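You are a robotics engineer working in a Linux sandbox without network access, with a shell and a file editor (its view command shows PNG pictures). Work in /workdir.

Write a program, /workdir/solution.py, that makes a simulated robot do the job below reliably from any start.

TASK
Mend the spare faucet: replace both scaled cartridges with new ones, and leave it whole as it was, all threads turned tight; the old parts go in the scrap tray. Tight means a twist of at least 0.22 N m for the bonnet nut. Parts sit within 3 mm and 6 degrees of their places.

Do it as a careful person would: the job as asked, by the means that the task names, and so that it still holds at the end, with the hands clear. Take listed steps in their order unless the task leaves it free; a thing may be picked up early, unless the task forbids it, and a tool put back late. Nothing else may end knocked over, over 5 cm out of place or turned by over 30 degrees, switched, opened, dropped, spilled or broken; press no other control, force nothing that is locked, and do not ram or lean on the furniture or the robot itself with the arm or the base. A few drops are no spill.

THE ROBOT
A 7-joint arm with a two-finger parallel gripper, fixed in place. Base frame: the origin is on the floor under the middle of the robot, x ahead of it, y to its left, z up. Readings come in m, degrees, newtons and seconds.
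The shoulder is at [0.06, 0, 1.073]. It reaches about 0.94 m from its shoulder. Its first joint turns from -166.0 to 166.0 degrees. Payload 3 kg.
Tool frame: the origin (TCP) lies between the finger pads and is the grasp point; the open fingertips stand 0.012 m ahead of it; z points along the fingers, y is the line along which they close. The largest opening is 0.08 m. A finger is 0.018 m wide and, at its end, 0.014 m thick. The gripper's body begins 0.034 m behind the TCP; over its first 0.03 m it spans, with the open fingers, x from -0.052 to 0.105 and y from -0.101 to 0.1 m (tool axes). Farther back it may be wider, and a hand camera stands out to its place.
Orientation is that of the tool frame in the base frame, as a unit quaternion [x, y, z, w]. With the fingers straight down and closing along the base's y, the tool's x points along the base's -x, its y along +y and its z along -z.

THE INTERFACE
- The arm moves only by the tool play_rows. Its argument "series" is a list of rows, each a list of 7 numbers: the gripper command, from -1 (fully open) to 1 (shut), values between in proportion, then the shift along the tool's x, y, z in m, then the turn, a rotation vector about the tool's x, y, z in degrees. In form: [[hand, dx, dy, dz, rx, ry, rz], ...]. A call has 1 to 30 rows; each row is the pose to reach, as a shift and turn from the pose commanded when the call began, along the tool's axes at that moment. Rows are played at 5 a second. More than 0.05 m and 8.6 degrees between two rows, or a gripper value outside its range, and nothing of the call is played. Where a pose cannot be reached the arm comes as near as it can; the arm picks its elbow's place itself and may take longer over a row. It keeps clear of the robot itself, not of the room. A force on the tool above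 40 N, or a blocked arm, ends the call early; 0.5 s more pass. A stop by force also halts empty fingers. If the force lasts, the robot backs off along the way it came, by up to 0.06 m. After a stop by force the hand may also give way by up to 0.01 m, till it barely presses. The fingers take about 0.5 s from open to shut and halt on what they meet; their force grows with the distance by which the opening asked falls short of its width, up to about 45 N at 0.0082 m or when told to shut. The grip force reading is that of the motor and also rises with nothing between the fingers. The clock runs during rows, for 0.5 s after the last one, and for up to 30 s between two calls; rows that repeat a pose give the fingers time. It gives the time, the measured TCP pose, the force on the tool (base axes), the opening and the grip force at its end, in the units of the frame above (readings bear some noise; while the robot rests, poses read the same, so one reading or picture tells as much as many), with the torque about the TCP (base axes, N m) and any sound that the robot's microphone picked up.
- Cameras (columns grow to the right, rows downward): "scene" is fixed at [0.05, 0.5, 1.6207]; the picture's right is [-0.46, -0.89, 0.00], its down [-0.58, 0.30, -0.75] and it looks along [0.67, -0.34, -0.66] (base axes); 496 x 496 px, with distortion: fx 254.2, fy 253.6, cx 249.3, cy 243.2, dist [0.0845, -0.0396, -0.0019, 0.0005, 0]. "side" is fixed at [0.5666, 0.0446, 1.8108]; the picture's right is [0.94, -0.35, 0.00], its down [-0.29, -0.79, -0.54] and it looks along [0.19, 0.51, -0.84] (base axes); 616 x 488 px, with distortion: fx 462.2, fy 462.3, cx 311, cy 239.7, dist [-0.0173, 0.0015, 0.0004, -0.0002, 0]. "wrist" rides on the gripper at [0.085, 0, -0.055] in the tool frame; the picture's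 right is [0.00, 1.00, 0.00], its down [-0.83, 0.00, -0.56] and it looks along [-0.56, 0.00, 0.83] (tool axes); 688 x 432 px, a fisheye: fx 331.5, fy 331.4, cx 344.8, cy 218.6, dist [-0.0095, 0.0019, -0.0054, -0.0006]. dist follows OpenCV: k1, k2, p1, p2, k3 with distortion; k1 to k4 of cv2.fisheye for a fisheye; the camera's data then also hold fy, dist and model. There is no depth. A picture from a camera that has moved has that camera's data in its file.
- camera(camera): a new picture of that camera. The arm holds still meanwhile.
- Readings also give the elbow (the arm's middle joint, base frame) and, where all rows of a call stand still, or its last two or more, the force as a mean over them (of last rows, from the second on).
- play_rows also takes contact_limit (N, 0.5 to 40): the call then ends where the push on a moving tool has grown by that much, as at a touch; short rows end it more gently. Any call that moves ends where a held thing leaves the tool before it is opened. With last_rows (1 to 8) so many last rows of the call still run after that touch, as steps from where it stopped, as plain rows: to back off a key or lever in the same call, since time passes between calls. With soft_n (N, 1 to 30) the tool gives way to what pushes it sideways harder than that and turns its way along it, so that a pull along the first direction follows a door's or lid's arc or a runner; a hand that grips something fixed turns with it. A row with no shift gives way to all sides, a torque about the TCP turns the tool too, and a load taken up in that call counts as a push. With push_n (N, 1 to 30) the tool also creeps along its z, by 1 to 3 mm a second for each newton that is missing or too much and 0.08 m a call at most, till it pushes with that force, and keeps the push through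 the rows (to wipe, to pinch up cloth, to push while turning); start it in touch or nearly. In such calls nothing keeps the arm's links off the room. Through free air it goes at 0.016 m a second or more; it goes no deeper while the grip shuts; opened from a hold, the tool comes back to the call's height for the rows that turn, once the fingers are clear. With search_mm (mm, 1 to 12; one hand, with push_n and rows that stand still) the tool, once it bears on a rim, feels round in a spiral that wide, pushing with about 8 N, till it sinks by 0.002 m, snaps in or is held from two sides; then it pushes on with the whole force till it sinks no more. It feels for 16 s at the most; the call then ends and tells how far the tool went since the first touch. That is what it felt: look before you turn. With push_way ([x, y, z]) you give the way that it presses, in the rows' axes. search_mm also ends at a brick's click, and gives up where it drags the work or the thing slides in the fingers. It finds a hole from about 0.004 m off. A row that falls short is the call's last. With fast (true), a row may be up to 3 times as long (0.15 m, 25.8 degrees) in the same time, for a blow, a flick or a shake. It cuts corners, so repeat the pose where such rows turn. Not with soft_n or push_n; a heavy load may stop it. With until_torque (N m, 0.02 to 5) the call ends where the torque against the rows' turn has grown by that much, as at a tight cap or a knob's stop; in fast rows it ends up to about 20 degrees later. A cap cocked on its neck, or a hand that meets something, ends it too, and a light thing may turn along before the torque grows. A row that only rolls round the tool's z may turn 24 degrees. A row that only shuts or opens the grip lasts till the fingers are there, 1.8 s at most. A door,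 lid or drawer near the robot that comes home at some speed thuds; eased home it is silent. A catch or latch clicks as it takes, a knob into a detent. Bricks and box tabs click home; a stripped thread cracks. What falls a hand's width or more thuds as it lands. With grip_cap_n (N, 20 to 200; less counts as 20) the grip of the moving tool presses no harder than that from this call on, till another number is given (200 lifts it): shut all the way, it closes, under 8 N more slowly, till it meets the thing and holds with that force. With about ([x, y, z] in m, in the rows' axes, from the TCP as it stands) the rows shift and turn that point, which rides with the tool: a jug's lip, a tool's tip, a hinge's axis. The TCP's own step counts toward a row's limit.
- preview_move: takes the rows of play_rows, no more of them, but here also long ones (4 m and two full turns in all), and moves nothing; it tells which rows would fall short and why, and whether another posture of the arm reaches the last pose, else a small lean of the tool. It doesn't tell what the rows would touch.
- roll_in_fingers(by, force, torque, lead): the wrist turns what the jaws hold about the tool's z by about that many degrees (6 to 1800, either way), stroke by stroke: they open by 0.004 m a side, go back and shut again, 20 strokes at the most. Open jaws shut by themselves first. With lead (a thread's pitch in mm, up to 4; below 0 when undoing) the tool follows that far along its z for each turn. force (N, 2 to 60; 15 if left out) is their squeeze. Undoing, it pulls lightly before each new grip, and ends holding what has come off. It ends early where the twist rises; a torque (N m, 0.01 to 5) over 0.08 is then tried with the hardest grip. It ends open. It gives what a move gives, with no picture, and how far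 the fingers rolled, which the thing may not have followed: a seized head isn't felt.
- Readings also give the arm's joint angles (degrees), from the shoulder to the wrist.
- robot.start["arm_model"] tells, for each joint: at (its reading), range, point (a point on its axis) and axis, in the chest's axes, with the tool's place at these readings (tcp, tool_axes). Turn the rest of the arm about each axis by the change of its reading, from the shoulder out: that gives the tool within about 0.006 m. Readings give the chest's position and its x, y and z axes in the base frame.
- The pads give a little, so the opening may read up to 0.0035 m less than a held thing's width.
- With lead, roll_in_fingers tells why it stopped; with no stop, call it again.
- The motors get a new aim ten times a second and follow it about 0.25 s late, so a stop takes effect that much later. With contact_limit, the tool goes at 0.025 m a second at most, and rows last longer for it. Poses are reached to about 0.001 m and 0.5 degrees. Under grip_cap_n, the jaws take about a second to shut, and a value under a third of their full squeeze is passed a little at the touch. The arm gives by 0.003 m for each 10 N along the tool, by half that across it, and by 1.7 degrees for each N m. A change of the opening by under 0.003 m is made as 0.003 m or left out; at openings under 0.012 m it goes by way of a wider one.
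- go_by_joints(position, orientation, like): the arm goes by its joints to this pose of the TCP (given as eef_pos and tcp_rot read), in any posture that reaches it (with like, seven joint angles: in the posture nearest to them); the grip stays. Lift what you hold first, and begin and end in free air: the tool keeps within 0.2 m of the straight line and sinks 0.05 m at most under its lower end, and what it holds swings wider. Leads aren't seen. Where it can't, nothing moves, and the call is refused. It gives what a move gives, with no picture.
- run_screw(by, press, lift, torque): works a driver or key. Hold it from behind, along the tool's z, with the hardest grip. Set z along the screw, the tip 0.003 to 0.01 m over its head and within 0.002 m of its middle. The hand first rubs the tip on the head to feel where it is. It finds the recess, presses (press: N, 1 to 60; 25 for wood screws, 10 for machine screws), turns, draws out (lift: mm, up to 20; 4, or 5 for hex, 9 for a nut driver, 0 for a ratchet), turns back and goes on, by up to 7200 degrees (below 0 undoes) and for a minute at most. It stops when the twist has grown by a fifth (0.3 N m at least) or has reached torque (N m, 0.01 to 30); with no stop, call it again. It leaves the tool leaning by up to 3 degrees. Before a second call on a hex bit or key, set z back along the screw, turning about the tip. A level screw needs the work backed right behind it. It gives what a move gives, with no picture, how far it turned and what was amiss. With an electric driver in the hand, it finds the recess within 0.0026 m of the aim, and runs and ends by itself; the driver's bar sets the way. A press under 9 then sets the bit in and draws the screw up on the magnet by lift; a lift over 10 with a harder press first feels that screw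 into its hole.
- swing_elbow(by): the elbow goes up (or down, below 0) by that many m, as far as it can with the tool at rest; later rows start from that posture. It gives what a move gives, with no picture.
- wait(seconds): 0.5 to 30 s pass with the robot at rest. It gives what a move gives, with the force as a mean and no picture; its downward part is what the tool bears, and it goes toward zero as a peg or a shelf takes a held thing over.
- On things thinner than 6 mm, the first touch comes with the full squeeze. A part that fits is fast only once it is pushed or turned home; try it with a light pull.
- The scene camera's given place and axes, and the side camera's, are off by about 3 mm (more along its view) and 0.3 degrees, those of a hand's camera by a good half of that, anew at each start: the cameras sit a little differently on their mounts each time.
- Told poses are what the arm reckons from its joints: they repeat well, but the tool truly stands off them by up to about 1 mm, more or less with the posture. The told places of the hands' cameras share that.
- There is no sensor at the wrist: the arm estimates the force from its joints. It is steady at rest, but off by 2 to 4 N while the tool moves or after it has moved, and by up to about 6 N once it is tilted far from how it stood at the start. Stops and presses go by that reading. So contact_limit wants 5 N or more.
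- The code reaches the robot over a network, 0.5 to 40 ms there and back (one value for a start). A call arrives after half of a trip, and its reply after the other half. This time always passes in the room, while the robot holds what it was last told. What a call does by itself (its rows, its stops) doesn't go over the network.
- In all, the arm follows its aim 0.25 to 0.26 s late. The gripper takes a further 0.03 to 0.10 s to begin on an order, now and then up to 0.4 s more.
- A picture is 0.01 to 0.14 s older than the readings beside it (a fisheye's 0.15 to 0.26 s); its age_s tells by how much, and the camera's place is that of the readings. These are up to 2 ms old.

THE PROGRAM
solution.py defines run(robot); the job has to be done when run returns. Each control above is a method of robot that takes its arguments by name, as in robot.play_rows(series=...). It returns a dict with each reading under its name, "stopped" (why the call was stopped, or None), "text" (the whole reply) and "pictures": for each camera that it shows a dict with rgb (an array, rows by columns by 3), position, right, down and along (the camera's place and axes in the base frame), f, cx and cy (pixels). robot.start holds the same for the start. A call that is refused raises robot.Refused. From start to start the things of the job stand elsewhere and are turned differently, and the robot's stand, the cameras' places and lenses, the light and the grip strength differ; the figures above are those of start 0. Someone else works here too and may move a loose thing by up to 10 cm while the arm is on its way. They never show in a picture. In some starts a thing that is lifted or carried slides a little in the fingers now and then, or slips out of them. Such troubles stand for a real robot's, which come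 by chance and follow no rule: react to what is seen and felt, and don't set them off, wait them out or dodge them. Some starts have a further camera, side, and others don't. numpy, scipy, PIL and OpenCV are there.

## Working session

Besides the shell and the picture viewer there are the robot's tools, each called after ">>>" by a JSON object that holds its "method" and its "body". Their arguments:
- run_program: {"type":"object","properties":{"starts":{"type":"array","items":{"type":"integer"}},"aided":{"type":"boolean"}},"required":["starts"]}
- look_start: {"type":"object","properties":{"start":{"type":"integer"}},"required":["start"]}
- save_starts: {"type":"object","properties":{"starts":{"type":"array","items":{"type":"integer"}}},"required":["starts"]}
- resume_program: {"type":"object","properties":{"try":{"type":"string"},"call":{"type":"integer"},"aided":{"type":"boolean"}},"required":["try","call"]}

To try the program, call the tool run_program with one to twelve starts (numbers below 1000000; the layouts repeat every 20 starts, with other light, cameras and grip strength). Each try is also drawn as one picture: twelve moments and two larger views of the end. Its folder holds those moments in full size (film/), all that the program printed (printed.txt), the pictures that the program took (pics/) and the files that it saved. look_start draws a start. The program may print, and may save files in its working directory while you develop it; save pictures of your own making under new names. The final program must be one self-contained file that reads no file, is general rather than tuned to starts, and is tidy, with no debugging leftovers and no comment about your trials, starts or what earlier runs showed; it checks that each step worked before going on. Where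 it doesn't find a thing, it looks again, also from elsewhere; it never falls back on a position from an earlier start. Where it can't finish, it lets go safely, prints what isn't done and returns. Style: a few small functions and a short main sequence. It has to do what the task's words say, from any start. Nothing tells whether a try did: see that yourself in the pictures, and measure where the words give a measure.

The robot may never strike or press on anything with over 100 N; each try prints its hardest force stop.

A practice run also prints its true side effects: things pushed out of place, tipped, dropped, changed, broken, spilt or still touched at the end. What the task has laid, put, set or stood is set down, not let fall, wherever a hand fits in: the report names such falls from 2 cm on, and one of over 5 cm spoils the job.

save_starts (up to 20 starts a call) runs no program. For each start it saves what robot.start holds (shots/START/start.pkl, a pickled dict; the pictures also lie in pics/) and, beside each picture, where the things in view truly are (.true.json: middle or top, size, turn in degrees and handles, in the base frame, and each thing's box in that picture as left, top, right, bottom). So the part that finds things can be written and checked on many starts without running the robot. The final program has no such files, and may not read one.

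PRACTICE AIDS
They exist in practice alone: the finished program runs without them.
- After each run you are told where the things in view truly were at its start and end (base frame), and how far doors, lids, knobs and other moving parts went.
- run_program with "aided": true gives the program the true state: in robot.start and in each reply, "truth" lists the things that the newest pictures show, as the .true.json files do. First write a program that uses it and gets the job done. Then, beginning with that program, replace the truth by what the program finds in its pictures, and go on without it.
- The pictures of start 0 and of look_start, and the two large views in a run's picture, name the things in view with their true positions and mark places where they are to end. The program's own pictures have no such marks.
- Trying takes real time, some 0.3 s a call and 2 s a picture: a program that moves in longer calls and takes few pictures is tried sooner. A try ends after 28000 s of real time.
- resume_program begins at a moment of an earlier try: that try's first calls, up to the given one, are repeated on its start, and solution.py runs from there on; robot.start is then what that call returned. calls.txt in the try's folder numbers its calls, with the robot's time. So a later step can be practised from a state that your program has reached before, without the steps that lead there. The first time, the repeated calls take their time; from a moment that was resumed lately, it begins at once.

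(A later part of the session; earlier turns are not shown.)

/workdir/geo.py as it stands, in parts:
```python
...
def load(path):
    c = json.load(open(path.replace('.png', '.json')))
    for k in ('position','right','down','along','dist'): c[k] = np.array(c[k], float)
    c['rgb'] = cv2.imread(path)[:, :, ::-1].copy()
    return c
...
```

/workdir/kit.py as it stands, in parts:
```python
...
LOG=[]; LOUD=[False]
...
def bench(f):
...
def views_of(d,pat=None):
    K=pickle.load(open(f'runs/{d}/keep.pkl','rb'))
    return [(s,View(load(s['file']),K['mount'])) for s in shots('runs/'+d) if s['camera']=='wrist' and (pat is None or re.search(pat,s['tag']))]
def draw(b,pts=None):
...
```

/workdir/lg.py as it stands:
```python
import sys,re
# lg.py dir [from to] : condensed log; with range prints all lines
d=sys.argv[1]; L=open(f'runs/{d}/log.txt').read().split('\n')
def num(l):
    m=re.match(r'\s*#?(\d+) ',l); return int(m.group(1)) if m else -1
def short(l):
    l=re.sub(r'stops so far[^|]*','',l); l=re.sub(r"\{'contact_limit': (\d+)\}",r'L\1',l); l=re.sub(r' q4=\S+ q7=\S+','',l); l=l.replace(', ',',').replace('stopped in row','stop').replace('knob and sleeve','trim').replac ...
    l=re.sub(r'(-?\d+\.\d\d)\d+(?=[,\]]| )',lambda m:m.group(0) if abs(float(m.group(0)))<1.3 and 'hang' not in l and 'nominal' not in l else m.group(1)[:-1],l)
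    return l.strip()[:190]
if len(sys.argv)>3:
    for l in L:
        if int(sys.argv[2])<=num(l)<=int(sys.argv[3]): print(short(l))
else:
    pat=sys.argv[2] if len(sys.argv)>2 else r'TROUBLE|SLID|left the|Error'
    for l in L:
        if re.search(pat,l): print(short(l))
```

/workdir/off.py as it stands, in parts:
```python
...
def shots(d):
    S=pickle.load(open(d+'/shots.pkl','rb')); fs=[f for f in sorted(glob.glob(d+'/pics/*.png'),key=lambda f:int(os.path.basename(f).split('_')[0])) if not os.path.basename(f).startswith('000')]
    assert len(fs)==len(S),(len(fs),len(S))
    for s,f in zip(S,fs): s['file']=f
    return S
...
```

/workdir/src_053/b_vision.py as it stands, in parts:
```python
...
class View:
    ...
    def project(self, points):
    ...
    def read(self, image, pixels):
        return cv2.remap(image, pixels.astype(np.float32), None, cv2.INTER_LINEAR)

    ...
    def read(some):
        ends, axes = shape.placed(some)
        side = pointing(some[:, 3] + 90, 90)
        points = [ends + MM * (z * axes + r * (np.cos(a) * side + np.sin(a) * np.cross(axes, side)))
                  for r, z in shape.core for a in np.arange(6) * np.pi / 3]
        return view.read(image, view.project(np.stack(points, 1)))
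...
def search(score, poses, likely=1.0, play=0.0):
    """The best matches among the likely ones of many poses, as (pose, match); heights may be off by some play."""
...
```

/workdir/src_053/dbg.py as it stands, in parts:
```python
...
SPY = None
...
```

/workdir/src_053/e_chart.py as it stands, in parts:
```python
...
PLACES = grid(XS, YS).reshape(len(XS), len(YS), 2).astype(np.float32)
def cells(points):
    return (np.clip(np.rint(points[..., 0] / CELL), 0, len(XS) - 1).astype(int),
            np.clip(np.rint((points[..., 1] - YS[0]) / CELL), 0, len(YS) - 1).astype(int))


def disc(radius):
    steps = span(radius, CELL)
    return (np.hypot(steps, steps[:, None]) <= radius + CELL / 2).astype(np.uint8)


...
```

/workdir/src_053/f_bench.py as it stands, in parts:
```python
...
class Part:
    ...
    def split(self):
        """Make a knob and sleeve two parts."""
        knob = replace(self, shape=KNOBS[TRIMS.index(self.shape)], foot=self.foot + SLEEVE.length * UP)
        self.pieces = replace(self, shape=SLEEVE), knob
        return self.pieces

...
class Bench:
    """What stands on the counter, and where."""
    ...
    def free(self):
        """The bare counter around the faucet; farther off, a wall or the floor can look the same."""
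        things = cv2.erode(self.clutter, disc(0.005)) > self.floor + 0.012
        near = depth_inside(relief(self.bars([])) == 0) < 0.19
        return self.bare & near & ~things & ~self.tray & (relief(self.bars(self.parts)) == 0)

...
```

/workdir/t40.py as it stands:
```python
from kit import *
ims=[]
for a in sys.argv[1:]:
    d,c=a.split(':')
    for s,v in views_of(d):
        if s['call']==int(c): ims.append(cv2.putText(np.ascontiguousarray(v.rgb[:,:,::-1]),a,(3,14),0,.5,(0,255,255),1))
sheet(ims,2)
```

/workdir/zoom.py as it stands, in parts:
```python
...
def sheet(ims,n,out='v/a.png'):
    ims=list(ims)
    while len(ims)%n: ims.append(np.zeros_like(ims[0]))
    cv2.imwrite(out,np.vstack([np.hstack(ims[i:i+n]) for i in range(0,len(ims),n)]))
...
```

View /workdir/v/a.png

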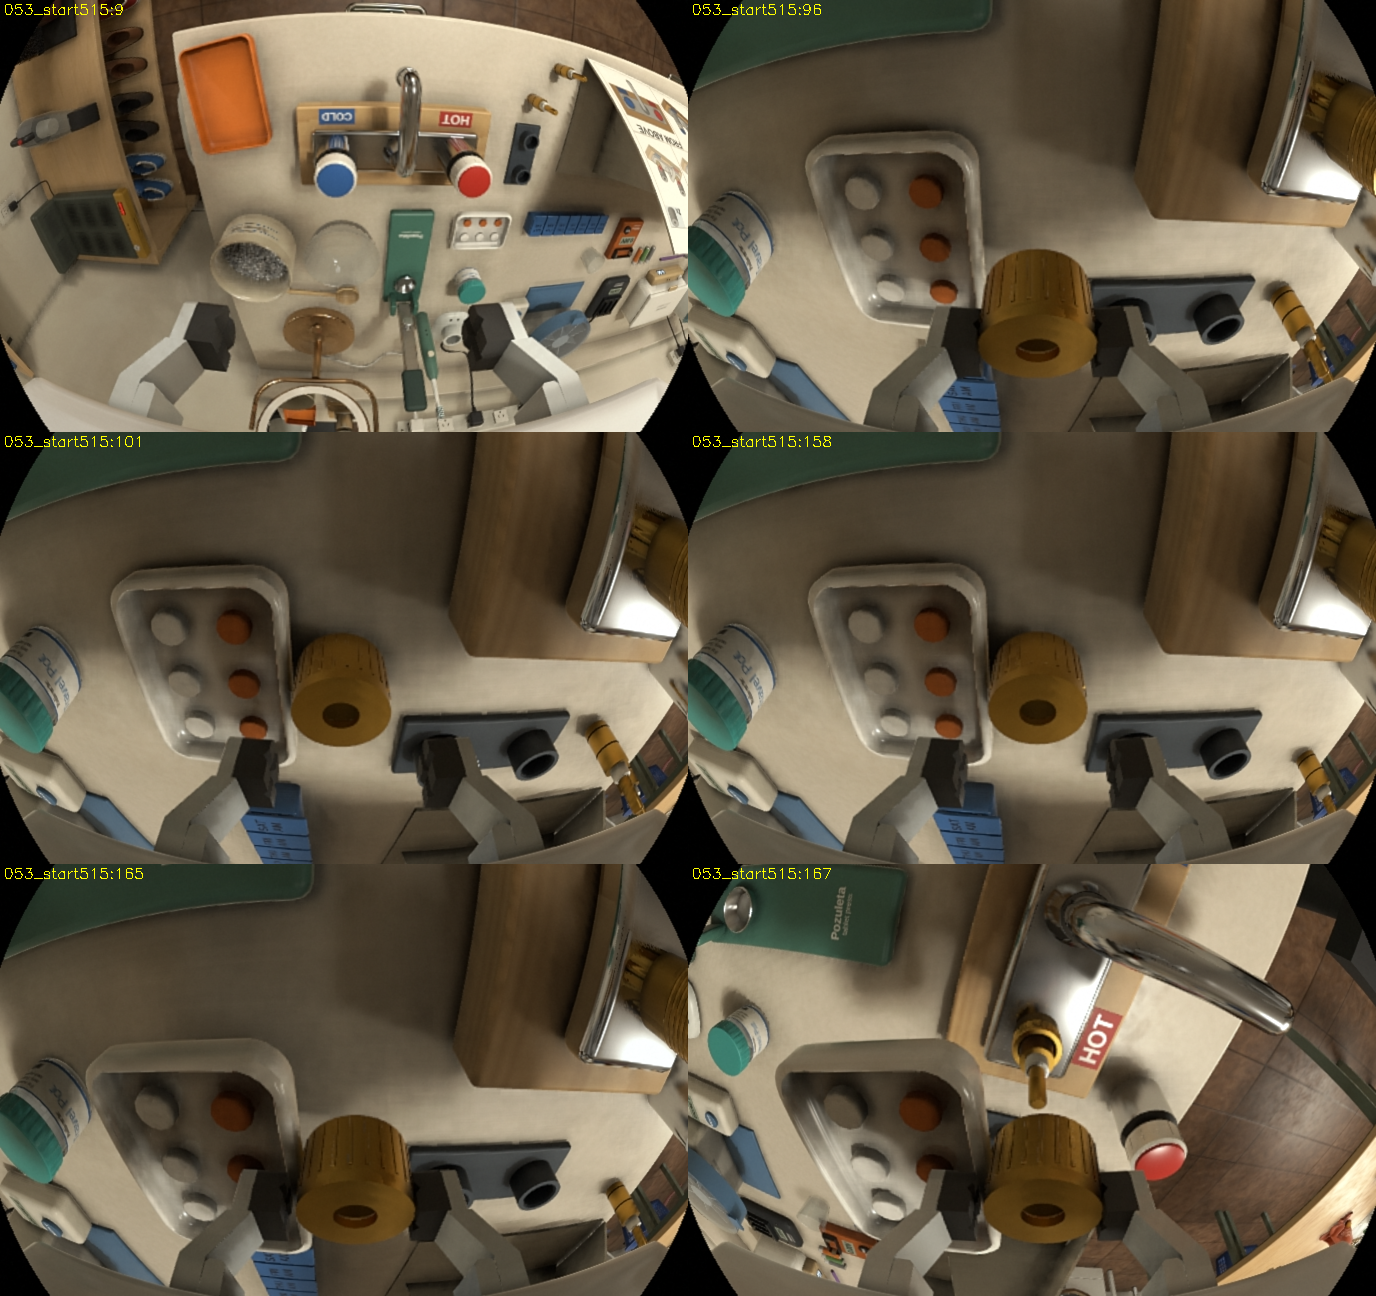

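```bash
cd /workdir && cat src/d_stereo.py src/e_chart.py | head -120; cat > t60.py <<'EOF'
from kit import *
d='053_start515'
b=bench(f'runs/{d}/keep.pkl'); V=[v for s,v in views_of(d)][:12]
c=np.mean([v.foot for v in b.valves],0); i,j=cells(c)
def crop(im): return cv2.resize(np.pad(im,((150,150),(150,150),(0,0)))[i+30:i+260,j:j+300][::-1,::-1],None,fx=2.5,fy=2.5,interpolation=cv2.INTER_NEAREST)
P=np.concatenate([PLACES,np.full((*PLACES.shape[:2],1),b.floor)],2)
ims=[v.read(v.rgb,v.project(P)) for v in V[:8]]
sheet([draw(b),crop(np.uint8(np.median(ims,0))[:,:,::-1])],2)
EOF
python3 t60.py
```

```text
def past_the_hand(view, points):
    """Whether the wrist camera sees these points, clear of the open fingers and the picture's border."""
    x, y, z = np.moveaxis((points - view.eye) @ view.axes.T, -1, 0)
    between = (np.abs(x) < 0.2 * z) & (y < 0.5 * z) | (np.abs(x) > 1.1 * z) & (y < 0.45 * z)
    return ((y < 0.25 * z) | between) & (y > -0.72 * z) & (np.hypot(x, y) < 1.55 * z)


def texture_from_above(view, slopes):
    """The picture's fine texture as a camera looking straight down would see it, and where it is valid."""
    points = view.eye + np.dstack([slopes, -np.ones(slopes.shape[:2])])
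    grey = np.log(view.read(view.grey(), view.project(points)) + 8)
    fine = cv2.GaussianBlur(grey, (0, 0), 0.8) - cv2.GaussianBlur(grey, (0, 0), 2.5)
    valid = cv2.erode(past_the_hand(view, points).astype(np.float32), np.ones((7, 7)))
    return np.dstack([valid * fine / np.sqrt(cv2.GaussianBlur(fine ** 2, (0, 0), 2.5) + 0.008 ** 2), valid])


def surface_points(views, focal=160):
    """Points on the things in view, by stereo between pictures taken side by side at one height."""
    us, vs = np.arange(-0.4, 1.8, 1 / focal), span(1.6, 1 / focal)
    slopes = grid(us, vs).reshape(len(us), len(vs), 2)
    textures = [texture_from_above(view, slopes) for view in views]
    clouds = []
    for view, texture in zip(views, textures):
        others = np.argsort([np.linalg.norm(other.eye - view.eye) for other in views])[1:5]
        best, depth = np.zeros((2, len(us), len(vs)), np.float32)
        for nearness in np.arange(0.7, 9, 0.05):
            total = 0
            for k in others:
                shift = (views[k].eye - view.eye) * nearness * focal
                total = total + cv2.warpAffine(textures[k], np.array([[1, 0, shift[1]], [0, 1, shift[0]]]), best.shape[::-1])
            alike = cv2.GaussianBlur(texture[..., 0] * total[..., 0] / np.maximum(total[..., 1], 1.9), (0, 0), 2.5)
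            depth[alike > best] = 1 / nearness
            best = np.maximum(best, alike)
        sure = (best > 0.4) & (np.abs(texture[..., 0]) > 0.4)
        clouds.append(view.eye + np.c_[slopes[sure], -np.ones(sure.sum())] * depth[sure][:, None])
    points = np.vstack(clouds)
    votes = sum(cKDTree(cloud).query(points, distance_upper_bound=0.004)[0] < 1 for cloud in clouds)
    return points[votes >= 3]


# ------------------------------------------------- the counter, seen from above

CELL = 0.0025
XS, YS = np.arange(0, 1.15, CELL), np.arange(-1.1, 1.1, CELL)
PLACES = grid(XS, YS).reshape(len(XS), len(YS), 2).astype(np.float32)


def cells(points):
    return (np.clip(np.rint(points[..., 0] / CELL), 0, len(XS) - 1).astype(int),
            np.clip(np.rint((points[..., 1] - YS[0]) / CELL), 0, len(YS) - 1).astype(int))


def disc(radius):
    steps = span(radius, CELL)
    return (np.hypot(steps, steps[:, None]) <= radius + CELL / 2).astype(np.uint8)


def depth_inside(mask):
    return cv2.distanceTransform(mask.astype(np.uint8), cv2.DIST_L2, 5) * CELL


def relief(bars):
    """A height chart of bars with round ends, each given as its two ends, its radius and its top."""
    chart = np.zeros(PLACES.shape[:2], np.float32)
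    for start, end, radius, top in sorted(bars, key=lambda bar: bar[3]):
        start, end = [tuple(map(int, cells(p)[::-1])) for p in (start, end)]
        cv2.line(chart, start, end, float(top), int(round(2 * radius / CELL)))
    return chart


def level_view(view, height):
    """The picture laid on the chart at one height, as grey and chroma; nan where it shows nothing."""
    points = np.dstack([PLACES, np.full(PLACES.shape[:2], height, np.float32)])
    layers = view.read(np.dstack([np.log(view.grey() + 2), view.chroma]), view.project(points))
    return np.where(past_the_hand(view, points)[..., None], layers, np.nan)


def clutter_chart(points, floor):
    """The heights of what stands on the counter, without specks and thin streaks."""
    chart = np.zeros(PLACES.shape[:2], np.float32)
    np.maximum.at(chart, cells(points), points[:, 2] - floor)
    chart = cv2.morphologyEx(cv2.medianBlur(chart, 5), cv2.MORPH_OPEN, disc(0.005))
    for height, least in ((0.14, 100), (0.05, 45)):
        _, labels, stats, _ = cv2.connectedComponentsWithStats((chart > height).astype(np.uint8))
        chart = np.where((stats[:, cv2.CC_STAT_AREA] < least)[labels], np.minimum(chart, height / 2), chart)
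    return chart * (chart > 0.006)


class Panel:
    """The instruction board: a thin sheet that leans back over a narrower stand."""
    LENGTH, DEPTH, INSET = 0.315, 0.175, 0.045

    def __init__(self, points, views, beside, floor):
        """Fit a plane to the points, and its near edge to the pictures."""
        corners = np.random.default_rng(0).choice(points, (200, 3))
        normals = unit(np.cross(corners[:, 1] - corners[:, 0], corners[:, 2] - corners[:, 0]))
        flat = (np.abs(points @ normals.T - (corners[:, 0] * normals).sum(1)) < 0.004) & normals.any(1)
        points = points[flat[:, flat.sum(0).argmax()]]
        middle = points.mean(0)
        normal = np.linalg.svd(points - middle, full_matrices=False)[2][2]
        normal, across = normal * np.sign(normal[2]), unit(np.cross(UP, normal))
        across, up = across * np.sign(across @ (middle - beside)), square_to(UP, normal)
        corner = middle + across * np.percentile((points - middle) @ across, 1) - up * (middle[2] - floor) / up[2]

        def edges(shifts):
            low, high = corner + shifts[:, :2] @ [across, normal], corner + shifts[:, 2:] @ [across, normal] + 0.22 * up
            return np.linspace(low, high, 40, axis=1)

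        def score(shifts):
            lines = [view.project(edges(shifts)) for view in views]
            return sum(agreement(view, line, unit(np.gradient(line, axis=1))).mean(1) for view, line in zip(views, lines))
        shifts = np.tile(grid(span(0.016, 0.001), span(0.008, 0.001)), 2)
        edge = edges(climb(score, shifts[score(shifts).argmax()], [0.001] * 4)[0][None])[0]
        self.corner, self.across, self.up = edge[0], across, square_to(edge[-1] - edge[0], across)
        self.normal = square_to(UP, self.up)

    def local(self, points):
        """How far points lie in from the edge, up along the sheet, in front of it and behind its foot."""
```

View /workdir/v/a.png

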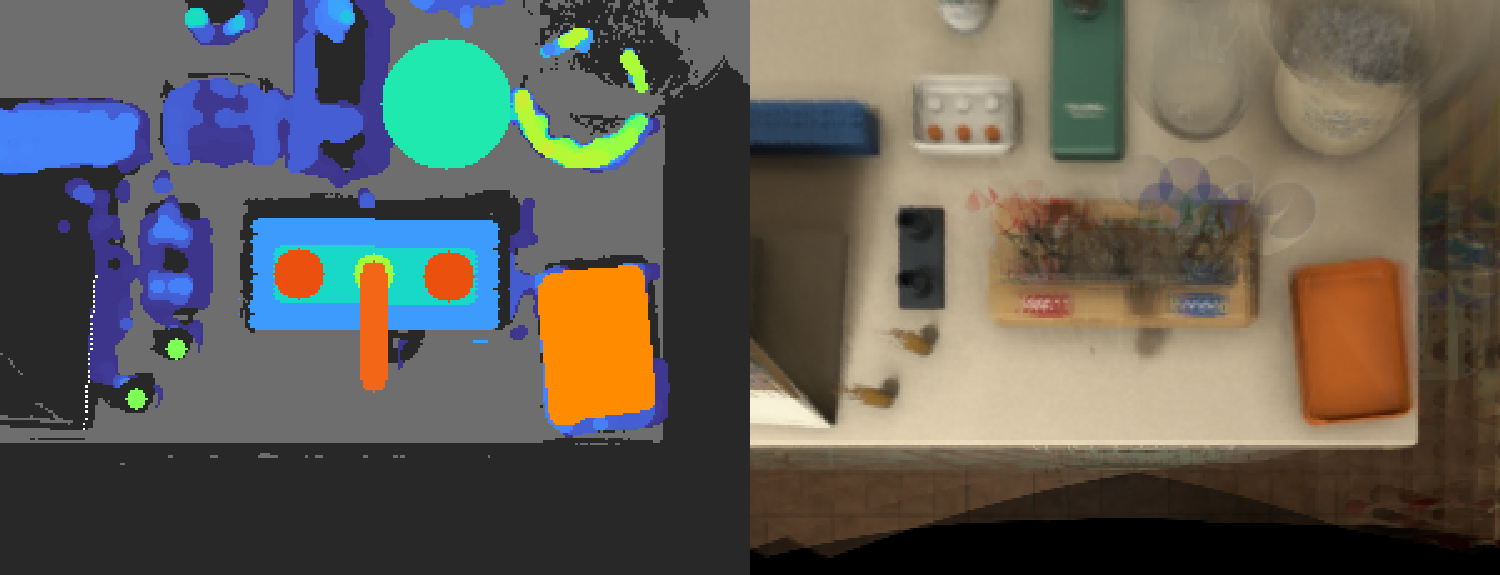

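```bash
cd /workdir && python3 lg.py 053_start512 317 323 | cut -c1-420; echo; python3 lg.py 053_start519 245 249 | cut -c1-420; echo;  python3 lg.py 053_start513 411 417 | cut -c1-300; echo; python3 lg.py 053_start512 200 205 | cut -c1-200; echo; python3 lg.py 053_start508 432 442 | cut -c1-200; echo;  python3 lg.py 053_start519 335 359 | cut -c1-170
```

```text
317 [538.7] set cold trim n=3  p=[0.3671,0.3991,0.9405] yaw=61.8 lean=-0.1 F=[0.5,0.2,-1.2] Mz=0.06 w=0.0472 gf=33.1
#318 [539] nominal [-0.1,-0.0,8.9] 0.0
319 [539.9] set cold trim n=2 L12 p=[0.3674,0.4001,0.9279] yaw=61.8 lean=0.4 F=[-0.4,0.1,-2.6] Mz=0.13 w=0.0472 gf=32.9
320 [541.9] set cold trim n=6 L5 p=[0.3669,0.3997,0.9076] yaw=61.8 lean=-0.1 F=[0.3,0.5,-0.6] Mz=-0.07 w=0.0472 gf=33.6 stop 4: the force on the tool passed its limit at 40 N (the readings a
#320 [542] gap [-0.5175,-0.1458,0.1]
321 [542.9] set cold trim n=1  p=[0.3669,0.3997,0.9075] yaw=61.8 lean=-0.1 F=[0.7,0.4,-0.2] Mz=-0.08 w=0.0601 gf=0.1
322 [544.4] set cold trim n=5  p=[0.3667,0.4002,0.9648] yaw=61.8 lean=-0.1 F=[0.8,0.8,-2.0] Mz=-0.09 w=0.0601 gf=0.0
#323 [544] see cold trim [0.3668,0.3995,0.8602,61.8,0.0] moved [-0.6875,-0.5] match 0.5629
#323 [544] stroke 76.5 75
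#323 [544] grip bonnet nut [0.4709,0.4338,0.9442,76.5,0.0] 2 part [0.4709,0.4338,0.9182,0.0,0.0]

245 [432.8] set cold trim n=2 L12 p=[0.6067,0.4591,0.9269] yaw=19.6 lean=-0.2 F=[0.9,0.7,0.1] Mz=-0.01 w=0.0464 gf=36.9
246 [433.7] set cold trim n=2 L12 p=[0.6084,0.4605,0.9268] yaw=19.6 lean=-0.1 F=[0.4,0.8,-2.7] Mz=-0.05 w=0.0464 gf=37.1
247 [435.8] set cold trim n=6 L5 p=[0.6075,0.4604,0.9071] yaw=19.1 lean=-0.2 F=[-0.2,1.0,0.2] Mz=-0.11 w=0.0464 gf=36.6 stop 4: the force on the tool passed its limit at 40 N (the readings a
#247 [436] gap [0.1726,0.4607,0.2]
248 [436.7] set cold trim n=1  p=[0.6075,0.4604,0.907] yaw=19.1 lean=-0.2 F=[0.0,1.7,0.2] Mz=-0.09 w=0.0604 gf=0.1
249 [438.2] set cold trim n=5  p=[0.6076,0.46,0.9645] yaw=19.1 lean=-0.2 F=[-1.1,2.0,1.7] Mz=0.0 w=0.0604 gf=0.1

411 [731.4] grasp bonnet nut n=6  p=[0.7444,0.4136,0.9152] yaw=154.5 lean=-0.1 F=[-1.2,-0.3,-0.2] Mz=-0.1 w=0.0477 gf=0.1
#412 [731] see bonnet nut [0.745,0.4146,0.86,159.4,0.0] moved [0.25,0.25] match 0.5163
413 [732.5] grasp bonnet nut n=2 L12 p=[0.7447,0.4147,0.907] yaw=154.5 lean=-0.1 F=[-0.7,-0.8,-0.3] Mz=0.02 w=0.0477 gf=0.1
414 [734.5] grasp bonnet nut n=5 L8 p=[0.7457,0.4148,0.8886] yaw=154.5 lean=0.2 F=[0.2,0.3,0.9] Mz=-0.25 w=0.0474 gf=0.1 stop 5: the force on the tool passed its limit at 40 N (the readings 
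415 [735.5] grasp bonnet nut n=1  p=[0.7454,0.4152,0.8887] yaw=154.5 lean=0.1 F=[-0.6,0.8,0.5] Mz=-0.26 w=0.035 gf=38.6
416 [736.8] lift bonnet nut n=2 L35 p=[0.7454,0.4148,0.9005] yaw=154.5 lean=0.2 F=[-1.2,-0.1,-1.5] Mz=-0.1 w=0.035 gf=38.9
417 [737.9] lift bonnet nut n=3  p=[0.7456,0.4147,0.9205] yaw=154.5 lean=0.2 F=[-0.7,0.8,-0.6] Mz=-0.03 w=0.035 gf=38.8

200 [330.5] grasp bonnet nut n=2  p=[0.5578,0.55,0.9153] yaw=175.8 lean=0.2 F=[1.1,0.4,0.1] Mz=-0.1 w=0.0482 gf=0.2
#201 [330] see bonnet nut [0.5581,0.5498,0.8602,175.5,0.0] moved [-0.0625,-0.1875] match 0.233
202 [331.6] grasp bonnet nut n=2 L12 p=[0.5583,0.5497,0.9067] yaw=175.2 lean=-0.4 F=[1.0,0.6,0.6] Mz=0.04 w=0.0482 gf=0.0
203 [333.4] grasp bonnet nut n=5 L8 p=[0.5586,0.5501,0.8993] yaw=175.6 lean=0.3 F=[0.1,-0.2,0.5] Mz=0.02 w=0.0482 gf=0.0 stop 4: TOUCH
204 [334.9] grasp bonnet nut n=5 L8 p=[0.5586,0.5498,0.8994] yaw=175.8 lean=-0.1 F=[0.4,0.7,0.1] Mz=0.05 w=0.0482 gf=0.0 stop 4: TOUCH
#204 [335] TROUBLE grasp bonnet nut the fingers did not get down to the bonnet nut
205 [335.8] recover n=1  p=[0.5581,0.549,0.8996] yaw=175.6 lean=-0.3 F=[0.2,0.5,-0.2] Mz=0.05 w=0.0612 gf=0.0

432 [767.8] grasp cold trim n=6  p=[0.4132,0.348,0.965] yaw=43.6 lean=-0.2 F=[1.1,-0.9,-0.5] Mz=0.06 w=0.0605 gf=0.1
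#433 [768] see cold trim [0.4133,0.3491,0.8599,43.4,0.0] moved [0.5,0.625] match 0.7381
434 [769.0] grasp cold trim n=2 L12 p=[0.4138,0.3493,0.9572] yaw=43.7 lean=0.3 F=[0.1,0.0,0.9] Mz=-0.01 w=0.0605 gf=0.0
435 [769.9] grasp cold trim n=2 L12 p=[0.4128,0.349,0.9565] yaw=43.2 lean=-0.0 F=[0.1,0.2,0.3] Mz=0.05 w=0.0605 gf=0.1
436 [773.1] grasp cold trim n=6 L8 p=[0.4133,0.3492,0.9077] yaw=43.2 lean=-0.0 F=[-1.0,-0.4,1.3] Mz=-0.06 w=0.0605 gf=0.1
437 [774.0] grasp cold trim n=1  p=[0.4133,0.3492,0.9077] yaw=43.2 lean=-0.1 F=[-1.2,-0.6,1.2] Mz=-0.05 w=0.0473 gf=34.9
438 [775.2] lift cold trim n=2 L35 p=[0.413,0.349,0.9196] yaw=43.2 lean=-0.0 F=[-0.1,-0.1,-0.6] Mz=-0.04 w=0.0473 gf=34.0
439 [776.3] lift cold trim n=3  p=[0.4131,0.3491,0.9397] yaw=43.2 lean=-0.0 F=[1.1,-0.4,-0.6] Mz=0.02 w=0.0473 gf=33.8
#440 [776] nominal [0.1,-0.0,9.4] -0.1
441 [780.0] offer cold trim n=22  p=[0.3766,0.3098,0.9627] yaw=44.0 lean=0.1 F=[-0.3,-0.1,1.5] Mz=0.03 w=0.0 gf=26.3 stop 16: the held thing left the tool; the commanded pose is now the meas
#441 [780] TROUBLE offer cold trim the part slipped out of the fingers
442 [781.0] recover n=1  p=[0.3766,0.31,0.9629] yaw=44.0 lean=0.0 F=[-0.2,-0.1,1.2] Mz=-0.04 w=0.013 gf=0.0 heard: crash,thud,thud

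#335 [598] nominal [2.2,0.0,22.7] -5.2
#335 [598] hang new [0.3,0.0,1.1] 0.4787
#335 [598] see valve body [0.4843,0.4141,0.9058,0.0,0.0] moved [0.0,0.1875] match 0.6666
336 [598.9] offer new n=2 L12 p=[0.4842,0.4143,1.0025] yaw=59.4 lean=-5.4 F=[0.6,0.9,1.2] Mz=0.01 w=0.0079 gf=36.7
337 [601.1] offer new n=6 L8 p=[0.4846,0.4148,0.9809] yaw=58.9 lean=-4.9 F=[0.1,1.9,1.7] Mz=0.04 w=0.0079 gf=37.4 stop 5: TOUCH
338 [602.3] offer new n=5 L8 p=[0.4843,0.4143,0.9809] yaw=58.9 lean=-5.5 F=[1.5,1.9,1.2] Mz=-0.03 w=0.0079 gf=37.1 stop 3: TOUCH
#338 [602] gap [-0.1468,0.0878,18.0]
339 [605.8] push n=25 L22 p=[0.4843,0.4145,0.9764] yaw=58.9 lean=-5.5 F=[1.0,0.1,3.3] Mz=0.03 w=0.0079 gf=36.5 stop 15: TOUCH
340 [606.5] push n=1  p=[0.4842,0.4145,0.9764] yaw=58.9 lean=-5.5 F=[1.1,0.1,2.4] Mz=0.03 w=0.0079 gf=37.1
341 [607.4] push n=1  p=[0.4842,0.4145,0.9763] yaw=58.9 lean=-5.4 F=[0.6,0.1,2.2] Mz=0.03 w=0.0209 gf=0.0
342 [608.6] push n=3  p=[0.4843,0.414,1.0022] yaw=58.9 lean=-5.5 F=[0.0,0.2,-1.0] Mz=0.04 w=0.0209 gf=0.1
343 [609.6] push n=2  p=[0.484,0.4142,1.002] yaw=58.9 lean=-0.3 F=[1.4,1.2,0.8] Mz=-0.01 w=0.0209 gf=0.1
344 [610.6] push n=1  p=[0.484,0.4142,1.002] yaw=58.9 lean=-0.3 F=[1.6,0.8,0.7] Mz=-0.01 w=0.0 gf=28.8
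345 [611.5] push n=2 L12 p=[0.4849,0.4138,0.9999] yaw=58.9 lean=0.2 F=[2.1,-0.6,4.6] Mz=0.08 w=0.0 gf=29.0
346 [612.5] push n=2 L12 p=[0.4846,0.4146,0.9997] yaw=58.9 lean=-0.2 F=[2.2,1.3,8.1] Mz=0.09 w=0.0 gf=29.2
347 [613.5] push n=3 L6 p=[0.4846,0.4147,0.9996] yaw=58.9 lean=-0.4 F=[1.0,1.1,3.2] Mz=0.03 w=0.0 gf=28.4 stop 1: TOUCH
348 [619.0] push n=25 L25 p=[0.4853,0.4157,0.9883] yaw=58.9 lean=-0.6 F=[-0.7,2.4,21.4] Mz=-0.04 w=0.0 gf=28.7
349 [619.7] push n=1  p=[0.4853,0.4156,0.9883] yaw=58.9 lean=-0.6 F=[-0.7,2.6,21.4] Mz=-0.03 w=0.0 gf=28.8
350 [620.7] push n=2  p=[0.4829,0.4123,0.9923] yaw=58.9 lean=0.5 F=[0.0,1.7,-3.3] Mz=-0.04 w=0.0 gf=28.9
351 [621.6] push n=2  p=[0.4844,0.4144,1.0023] yaw=58.9 lean=-0.0 F=[-0.4,1.5,-1.9] Mz=-0.09 w=0.0 gf=28.9
#351 [622] top new 0.0025
352 [622.3] push n=1  p=[0.4844,0.4145,1.0022] yaw=58.9 lean=-0.0 F=[-0.3,1.5,-2.1] Mz=-0.08 w=0.0 gf=28.6
353 [623.2] push n=2 L12 p=[0.4842,0.4147,0.9984] yaw=58.9 lean=0.0 F=[-0.3,0.9,-0.8] Mz=-0.01 w=0.0 gf=28.9
354 [624.2] push n=2 L12 p=[0.4845,0.4131,0.9973] yaw=58.9 lean=0.0 F=[-1.1,1.1,1.1] Mz=0.05 w=0.0 gf=28.3
355 [625.5] push n=3 L6 p=[0.4849,0.4138,0.988] yaw=58.9 lean=-0.0 F=[-1.3,0.4,1.4] Mz=-0.05 w=0.0 gf=28.5 stop 2: TOUCH
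356 [629.9] push n=25 L29 p=[0.4851,0.4139,0.9875] yaw=58.9 lean=-0.5 F=[-1.3,0.4,3.0] Mz=0.06 w=0.0 gf=29.2 stop 19: TOUCH
357 [630.6] push n=1  p=[0.485,0.4137,0.9875] yaw=58.9 lean=0.1 F=[-0.3,1.3,4.5] Mz=-0.01 w=0.0 gf=29.1
358 [631.5] push n=2  p=[0.4839,0.4139,1.0022] yaw=58.9 lean=0.1 F=[-0.4,1.8,-0.8] Mz=0.12 w=0.0 gf=28.8
#358 [632] top new 0.0017
#358 [632] TROUBLE push the new is not home
359 [632.4] recover n=1  p=[0.4838,0.414,1.0022] yaw=58.9 lean=0.1 F=[0.0,1.7,-1.0] Mz=0.11 w=0.013 gf=0.1
```

```bash
cd /workdir && python3 - <<'EOF'
import pickle
for n,a,b in ((512,190,206),(513,405,416),(508,425,445),(519,325,345)):
    s=pickle.load(open(f'/workdir/runs/053_start{n}/shots.pkl','rb'))
    print(n,[(x['call'],x['tag'][:12]) for x in s if a<x['call']<b])
EOF
```

```text
512 [(198, 'grasp bonnet'), (201, 'grasp bonnet')]
513 [(412, 'grasp bonnet')]
508 [(433, 'grasp cold k'), (440, 'lift cold kn')]
519 [(326, 'grasp new ca'), (332, 'lift new car'), (335, 'offer new ca')]
```

```bash
cd /workdir && python3 t40.py 053_start512:198 053_start512:201 053_start513:412 053_start508:440 053_start519:335 053_start519:326; python3 lg.py 053_start512 'spot|see bonnet|found|TROUBLE' | cut -c1-200 | head -14; python3 lg.py 053_start519 '^#.* top new|gap|found|TROUBLE|mount' | cut -c1-200 | head -30;  python3 lg.py 048_start508 'left the|TROUBLE|hang cold' | cut -c1-200 | head -8
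```

```text
#40 [56] spot hot trim [0.3675,0.67,0.8602,70.5,-0.2561] room 4 t0
#52 [75] see bonnet nut [0.455,0.5824,0.9182,0.0,0.0] moved [0.125,-0.0625] match 0.7374
#90 [148] spot bonnet nut [0.5625,0.5425,0.8602,175.8,-0.0537] room 5 t0
#98 [161] see bonnet nut [0.5616,0.5419,0.8602,175.5,0.0] moved [-0.875,-0.5625] match 0.7681
#112 [185] spot scaled [0.4425,0.2875,0.8642,40.8,0.2145] room 5 t0
#115 [196] spot scaled [0.4425,0.2875,0.8642,40.7,0.2145] room 5 t0
#135 [224] TROUBLE offer new the new has slid in the fingers
#136 [226] spot new [0.555,0.6175,0.8602,132.8,-11.2] room 5 t0
#168 [267] found new [0.5605,0.6105,0.8606,0.0,0.0,0.4684] [0.5607,0.6106,0.8602,132.8,0.0,0.4681] [0.5608,0.6105,0.8602,0.0,0.0,0.4669] [0.5687,0.5262,0.8692,280.5,90.0,0.2569]
#198 [329] see bonnet nut [0.5581,0.5499,0.8602,175.5,0.0] moved [-3.5,8.0] match 0.2685
#201 [330] see bonnet nut [0.5581,0.5498,0.8602,175.5,0.0] moved [-0.0625,-0.1875] match 0.233
#204 [335] TROUBLE grasp bonnet nut the fingers did not get down to the bonnet nut
#232 [370] found bonnet nut [0.5765,0.5867,0.8583,0.0,0.0,0.9405] [0.5762,0.5867,0.8587,0.0,180.0,0.6842] [0.5722,0.5827,0.8621,225.75,90.0,0.5228] [0.5725,0.5852,0.8579,21.0,90.0,0.514]
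#235 [387] see bonnet nut [0.5731,0.5853,0.8602,0.0,0.0] moved [-3.3,-1.4] match 0.8958
#31 [33] mount [1.5,0.8937,-2.7,4.5,-2.2,2.3] [[0.4847,0.414,0.9508],[0.4855,0.5635,0.9508]] 2.9
#45 [69] gap [-0.0746,0.2694,-0.3]
#96 [164] gap [-1.3,-0.2929,0.1]
#121 [208] gap [0.0661,0.1159,0.1]
#139 [235] gap [0.6334,0.2916,17.2]
#166 [281] gap [0.7684,0.0001,10.2]
198 [362.2] screw n=14 {'until_torque': 0.25} p=[0.4868,0.5648,0.9421] yaw=54.8 lean=0.5 F=[0.9,1.1,0.6] Mz=-0.08 w=0.0353 gf=37.2 stop 13: the torque grew by the amount asked; the commanded
#225 [401] gap [0.0241,-0.0178,-0.1]
#247 [436] gap [0.1726,0.4607,0.2]
#295 [535] gap [-0.3212,0.2832,0.4]
#319 [574] gap [0.3796,0.3675,-0.2]
#338 [602] gap [-0.1468,0.0878,18.0]
#358 [632] TROUBLE push the new is not home
#385 [662] found new [0.4851,0.4171,0.9069,0.0,0.0,0.24] [0.5988,0.324,0.8643,274.5,90.0,0.2228] [0.4868,0.4176,0.9217,0.0,0.0,0.1848] [0.6093,0.3403,0.8722,363.0,90.0,0.1833]
#405 [714] gap [0.6988,0.4965,-0.6]
#424 [734] gap [0.3971,-0.3625,18.0]
#452 [780] gap [-0.0001,0.2716,6.8]
485 [862.5] screw n=14 {'until_torque': 0.25} p=[0.4848,0.4149,0.9434] yaw=110.7 lean=-0.2 F=[0.8,0.5,-0.5] Mz=-0.17 w=0.0344 gf=36.7 stop 9: the torque grew by the amount asked; the command
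#505 [894] gap [0.1025,0.8958,0.1]
#234 [420] TROUBLE offer hot trim the hot trim does not go on
#305 [543] TROUBLE offer hot trim the hot trim does not go on
#375 [685] TROUBLE grasp hot knob the hot knob is not where it was
#405 [754] TROUBLE grasp hot knob the hot knob is not where it was
#435 [823] TROUBLE grasp hot knob the hot knob is not where it was
#469 [901] TROUBLE grasp hot knob the hot knob is not where it was
#499 [971] TROUBLE grasp hot knob the hot knob is not where it was
#530 [1042] TROUBLE grasp hot knob the hot knob is not where it was
```

View /workdir/v/a.png

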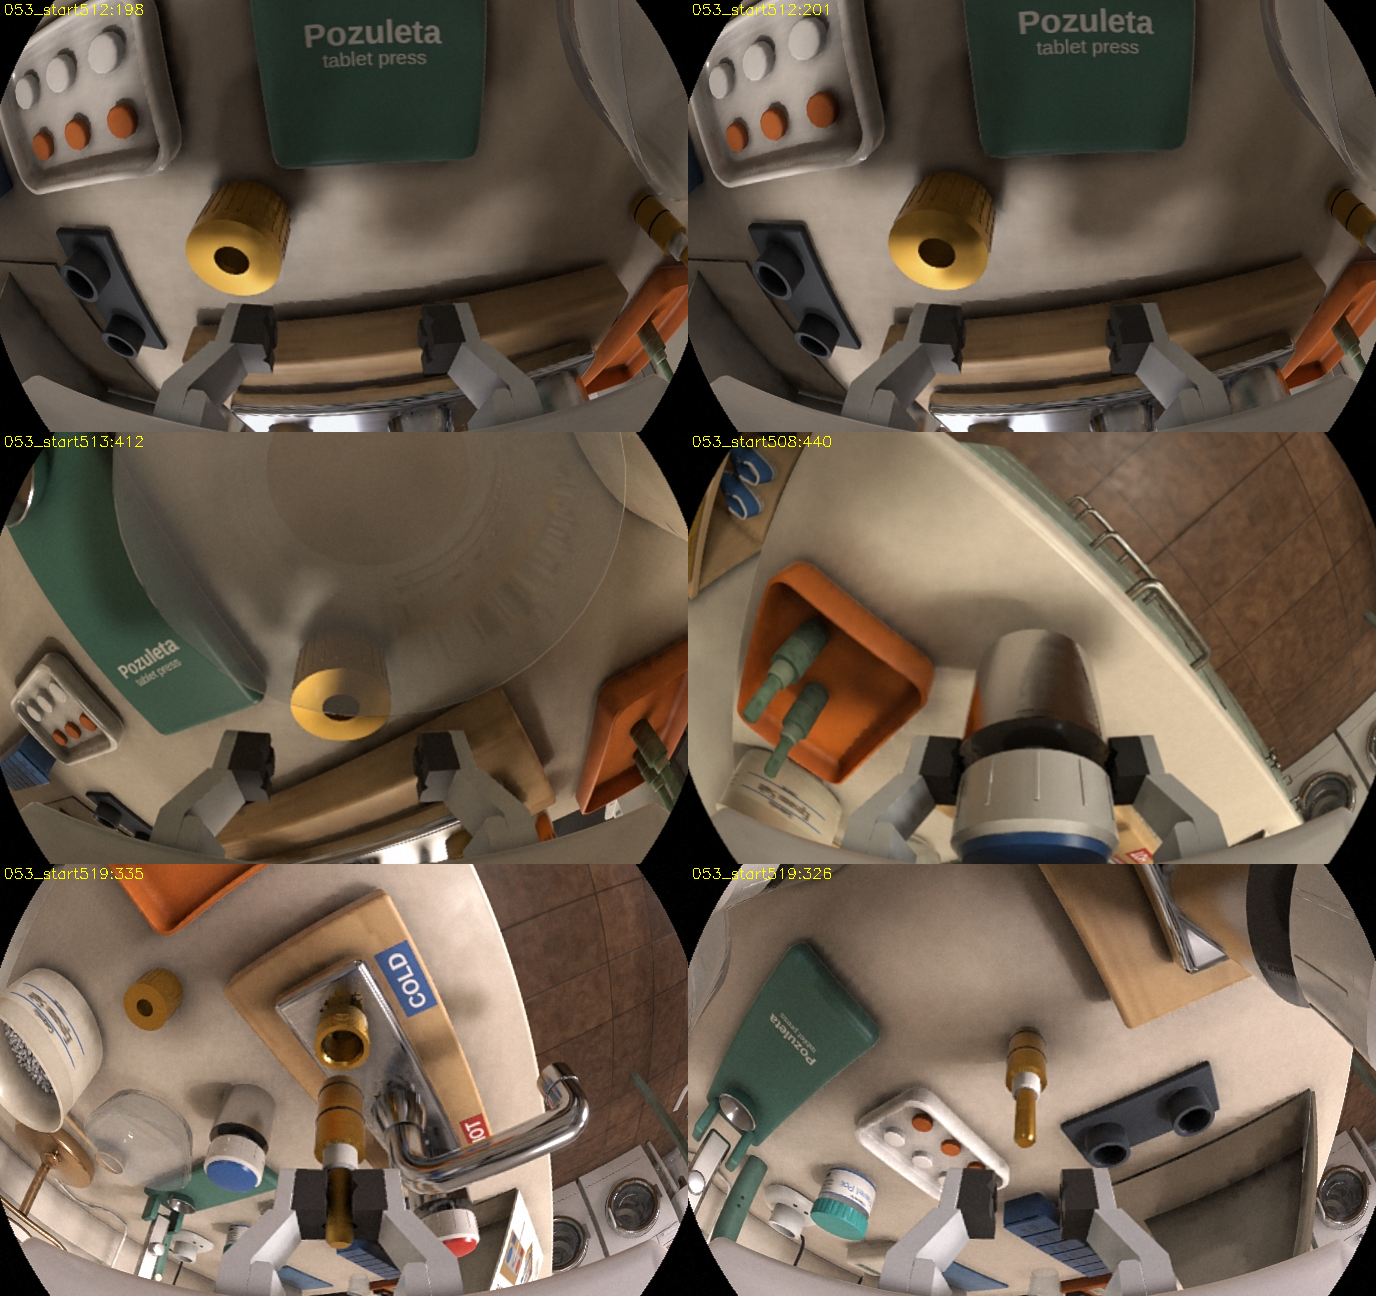

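```bash
cd /workdir && sed -n 80,117p src/e_chart.py; cat > t61.py <<'EOF'
from kit import *
import glob
# where do carried parts go: sample logged positions with a part in the fingers
for d in sorted(glob.glob('runs/048_*')+glob.glob('runs/053_*')):
    L=open(d+'/log.txt').read().split('\n'); b=bench(d+'/keep.pkl'); fr=b.free(); xe=np.percentile(PLACES[cv2.morphologyEx(fr.astype(np.uint8),cv2.MORPH_OPEN,disc(0.01))>0][:,0],0.2)
    out=[]; prev=None
    for l in L:
        m=re.match(r'(\d+) \[([\d.]+)\] (set|offer|tray)(.*?) n=(\d+) (.*?)p=\[(.*?)\]',l)
        t=re.match(r'\d+ \[([\d.]+)\]',l)
        if m and int(m[5])>=15 and not m[6].strip():
            p=eval(m[7]); out.append(f'{m[3][0]}{m[4][:5]}:{m[5]}')
        s=re.search(r'spot (\w+).*?\[(.*?)\]',l)
        if s and s[1]!='scaled': out.append(f'<{s[1]} {1000*(eval(s[2])[0]-xe):.0f}>')
    print(d[5:],'edge %.3f'%xe,' '.join(o for o in out if o[0]=='<'))
EOF
python3 t61.py
```

```text
        """How far points lie in from the edge, up along the sheet, in front of it and behind its foot."""
        axes = np.array([self.across, self.up, self.normal, square_to(self.up, UP)])
        return np.moveaxis((points - self.corner) @ axes.T, -1, 0)

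    def distance(self, points):
        inside, up, front, behind = self.local(points)
        sheet = np.sqrt(np.minimum(inside, 0) ** 2 + np.maximum(up - self.LENGTH, 0) ** 2 + front ** 2)
        return np.minimum(sheet, np.maximum.reduce([self.INSET - inside, front, behind - self.DEPTH, up - self.LENGTH]))

    def sidestep(self, points):
        """The shift away from the edge after which each set of points can rise straight up."""
        inside, up, front, behind = self.local(points)
        under = (front < 0.012) & (up < self.LENGTH + 0.012) & (behind < self.DEPTH + 0.012)
        return -np.where(under, inside + 0.012, 0).clip(0).max(-1)[..., None] * self.across


def bare_chart(views, floor, sample):
    """Where several pictures show the same plain surface as most of the sample cells."""
    votes = 0
    for view in views:
        layers = level_view(view, floor)
        known = sample & np.isfinite(layers[..., 0])
        if known.sum() > 500:
            grey, red, blue = np.moveaxis(layers - np.median(layers[known], 0), -1, 0)
            slope = np.hypot(*np.gradient(cv2.GaussianBlur(grey, (3, 3), 0)))
            votes = votes + ((np.hypot(red, blue) < 0.11) & (np.abs(grey + 0.1) < 0.5) & (slope < 0.035))
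    return votes >= 3


def tray_chart(views, floor):
    """The cells of the largest orange patch."""
    seen = sum(has_tint(level_view(view, floor + 0.012)[..., 1:], ORANGE).astype(int) for view in views)
    mask = cv2.morphologyEx((seen >= len(views) / 2).astype(np.uint8), cv2.MORPH_OPEN, disc(0.008))
    _, labels, stats, _ = cv2.connectedComponentsWithStats(mask)
    areas = np.r_[0, stats[1:, cv2.CC_STAT_AREA]] * CELL ** 2
    if areas.max() < 0.004:
        raise Trouble("the scrap tray is not to be seen")
    return cv2.morphologyEx((labels == areas.argmax()).astype(np.uint8), cv2.MORPH_CLOSE, disc(0.02)) > 0
048_start500 edge 0.477 <hot 40> <bonnet 258> <new 70> <new 32> <cold 40> <bonnet 265>
048_start501 edge 0.423 <hot 35> <bonnet 252> <cold 35> <bonnet 252>
048_start502 edge 0.322 <hot 83> <bonnet 270> <cold 53> <bonnet 262>
048_start503 edge 0.373 <hot 250> <bonnet 85> <cold 235> <bonnet 250>
048_start504 edge 0.375 <hot 83> <bonnet 240> <cold 225> <bonnet 37>
048_start505 edge 0.375 <hot 255> <bonnet 255> <cold 37> <bonnet 248>
048_start506 edge 0.425 <hot 47> <bonnet 242> <hot 55> <hot 47> <hot 47> <hot 47> <cold 55> <bonnet 242>
048_start507 edge 0.472 <hot 240> <bonnet 240> <cold 37> <bonnet 225>
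048_start508 edge 0.373 <hot 258> <bonnet 47> <hot 85> <hot 85> <sleeve 258>
048_start509 edge 0.375 <hot 45> <bonnet 262> <bonnet 248> <cold 67> <bonnet 53>
053_start506 edge 0.425 <hot 47> <bonnet 242> <cold 55> <bonnet 242>
053_start508 edge 0.373 <hot 40> <bonnet 258> <cold 40> <bonnet 242>
053_start510 edge 0.477 <hot 47> <bonnet 227> <cold 47> <bonnet 227>
053_start511 edge 0.475 <hot 42> <bonnet 253> <new 73> <cold 42> <bonnet 253>
053_start512 edge 0.322 <hot 45> <bonnet 240> <new 233> <cold 45> <bonnet 255>
053_start513 edge 0.477 <hot 47> <bonnet 40> <new 32> <new 55> <cold 63> <bonnet 265>
053_start514 edge 0.425 <hot 40> <bonnet 47> <new 92> <cold 92> <bonnet 40>
053_start515 edge 0.425 <hot 55> <bonnet 258> <cold 62> <bonnet 265>
053_start516 edge 0.425 <hot 62> <bonnet 55> <cold 55> <bonnet 32>
053_start517 edge 0.425 <hot 242> <bonnet 32> <cold 47> <bonnet 242>
053_start518 edge 0.375 <hot 37> <bonnet 240> <cold 37> <bonnet 240>
053_start519 edge 0.377 <hot 223> <bonnet 35> <cold 230> <bonnet 215> <new 215>
```

```bash
cd /workdir && cat > t62.py <<'EOF'
import mock
from mock import *
# print every carried route of the dry run that is not plain
import glob
def job(d):
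    cv2.setNumThreads(1)
    b=bench(d+'/keep.pkl'); fr=b.free(); xe=np.percentile(PLACES[cv2.morphologyEx(fr.astype(np.uint8),cv2.MORPH_OPEN,disc(0.01))>0][:,0],0.2)
    out=[]; R=Bench.route
    def route(self,start,end,opening,load):
        p=R(self,start,end,opening,load)
        if len(load):
            P=np.array([start,*p]); m=(P[:,0].min()-xe)*1000; L=np.linalg.norm(np.diff(P[:,:3],axis=0),axis=1).sum()
            if m<25: out.append(f'{SPY.tag[:12]} {m:.0f} yaw {start[3]:.0f}>{end[3]:.0f} h{(P[:,2].max()-b.floor)*1000:.0f}')
        return p
    Bench.route=route
    r=mock.job(d+'/keep.pkl'); Bench.route=R
    sp=[f'{s[1][:3]}{1000*(float(s[2].split()[0])-xe):.0f}' for l in LOG for s in [re.search(r'spot (\w+).*?\[(.*?)\]',l)] if s and s[1]!='scaled']
    return d[5:],r[1],' '.join(sp),' | '.join(out),[l for l in LOG if 'FAIL' in l]
if __name__=='__main__':
    with Pool(2) as P:
        for r in P.imap(job,sorted(sum([glob.glob('runs/'+a) for a in sys.argv[1:]],[]))): print(*r,flush=True)
EOF
python3 t62.py '048_start50[0-579]' '053_*'
```

```text
048_start500 33s hot40 bon258 new56 new32 col40 bon258  []
048_start501 23s hot35 bon252 col35 bon252 offer cold k -50 yaw 45>45 h190 []
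048_start502 27s hot83 bon83 col53 bon262 offer cold k -14 yaw 50>50 h190 []
048_start503 26s hot251 bon86 col235 bon251  []
048_start504 26s hot83 bon233 col225 bon37 offer bonnet -38 yaw 192>147 h169 []
048_start505 23s hot45 bon248 col37 bon248 offer cold k -41 yaw 50>50 h190 []
048_start507 29s hot240 bon225 col37 bon225 offer cold k -57 yaw 49>49 h190 []
048_start509 24s hot45 bon262 col67 bon53 offer cold k -16 yaw 56>56 h190 []
053_start506 27s hot47 bon243 col55 bon243 offer cold k -23 yaw 63>63 h190 []
053_start508 25s hot40 bon258 col40 bon242 offer cold k -32 yaw 44>44 h190 []
053_start510 27s hot47 bon227 col47 bon227 offer cold k -35 yaw 46>46 h190 []
053_start511 27s hot42 bon253 new73 col42 bon253 offer cold k -40 yaw 48>48 h190 []
053_start512 20s hot46 bon239 col46 bon255 offer cold k -20 yaw 61>61 h190 []
053_start513 25s hot47 bon40 new32 new56 col63 bon265 set new cart -7 yaw -89>166 h165 | offer cold k -20 yaw 69>69 h190 []
053_start514 23s hot40 bon47 new92 col92 bon40 offer cold k 12 yaw 70>70 h190 []
053_start515 24s hot55 bon258 col63 bon265 offer cold k -25 yaw 52>52 h190 []
053_start516 24s hot63 bon55 col55 bon258 offer cold k -23 yaw 41>41 h190 []
053_start517 27s hot243 bon33 col47 bon243 offer cold k -33 yaw 48>48 h190 []
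053_start518 26s hot37 bon240 col37 bon240 offer cold k -46 yaw 51>51 h190 []
053_start519 25s hot223 bon35 col223 bon215  []
```

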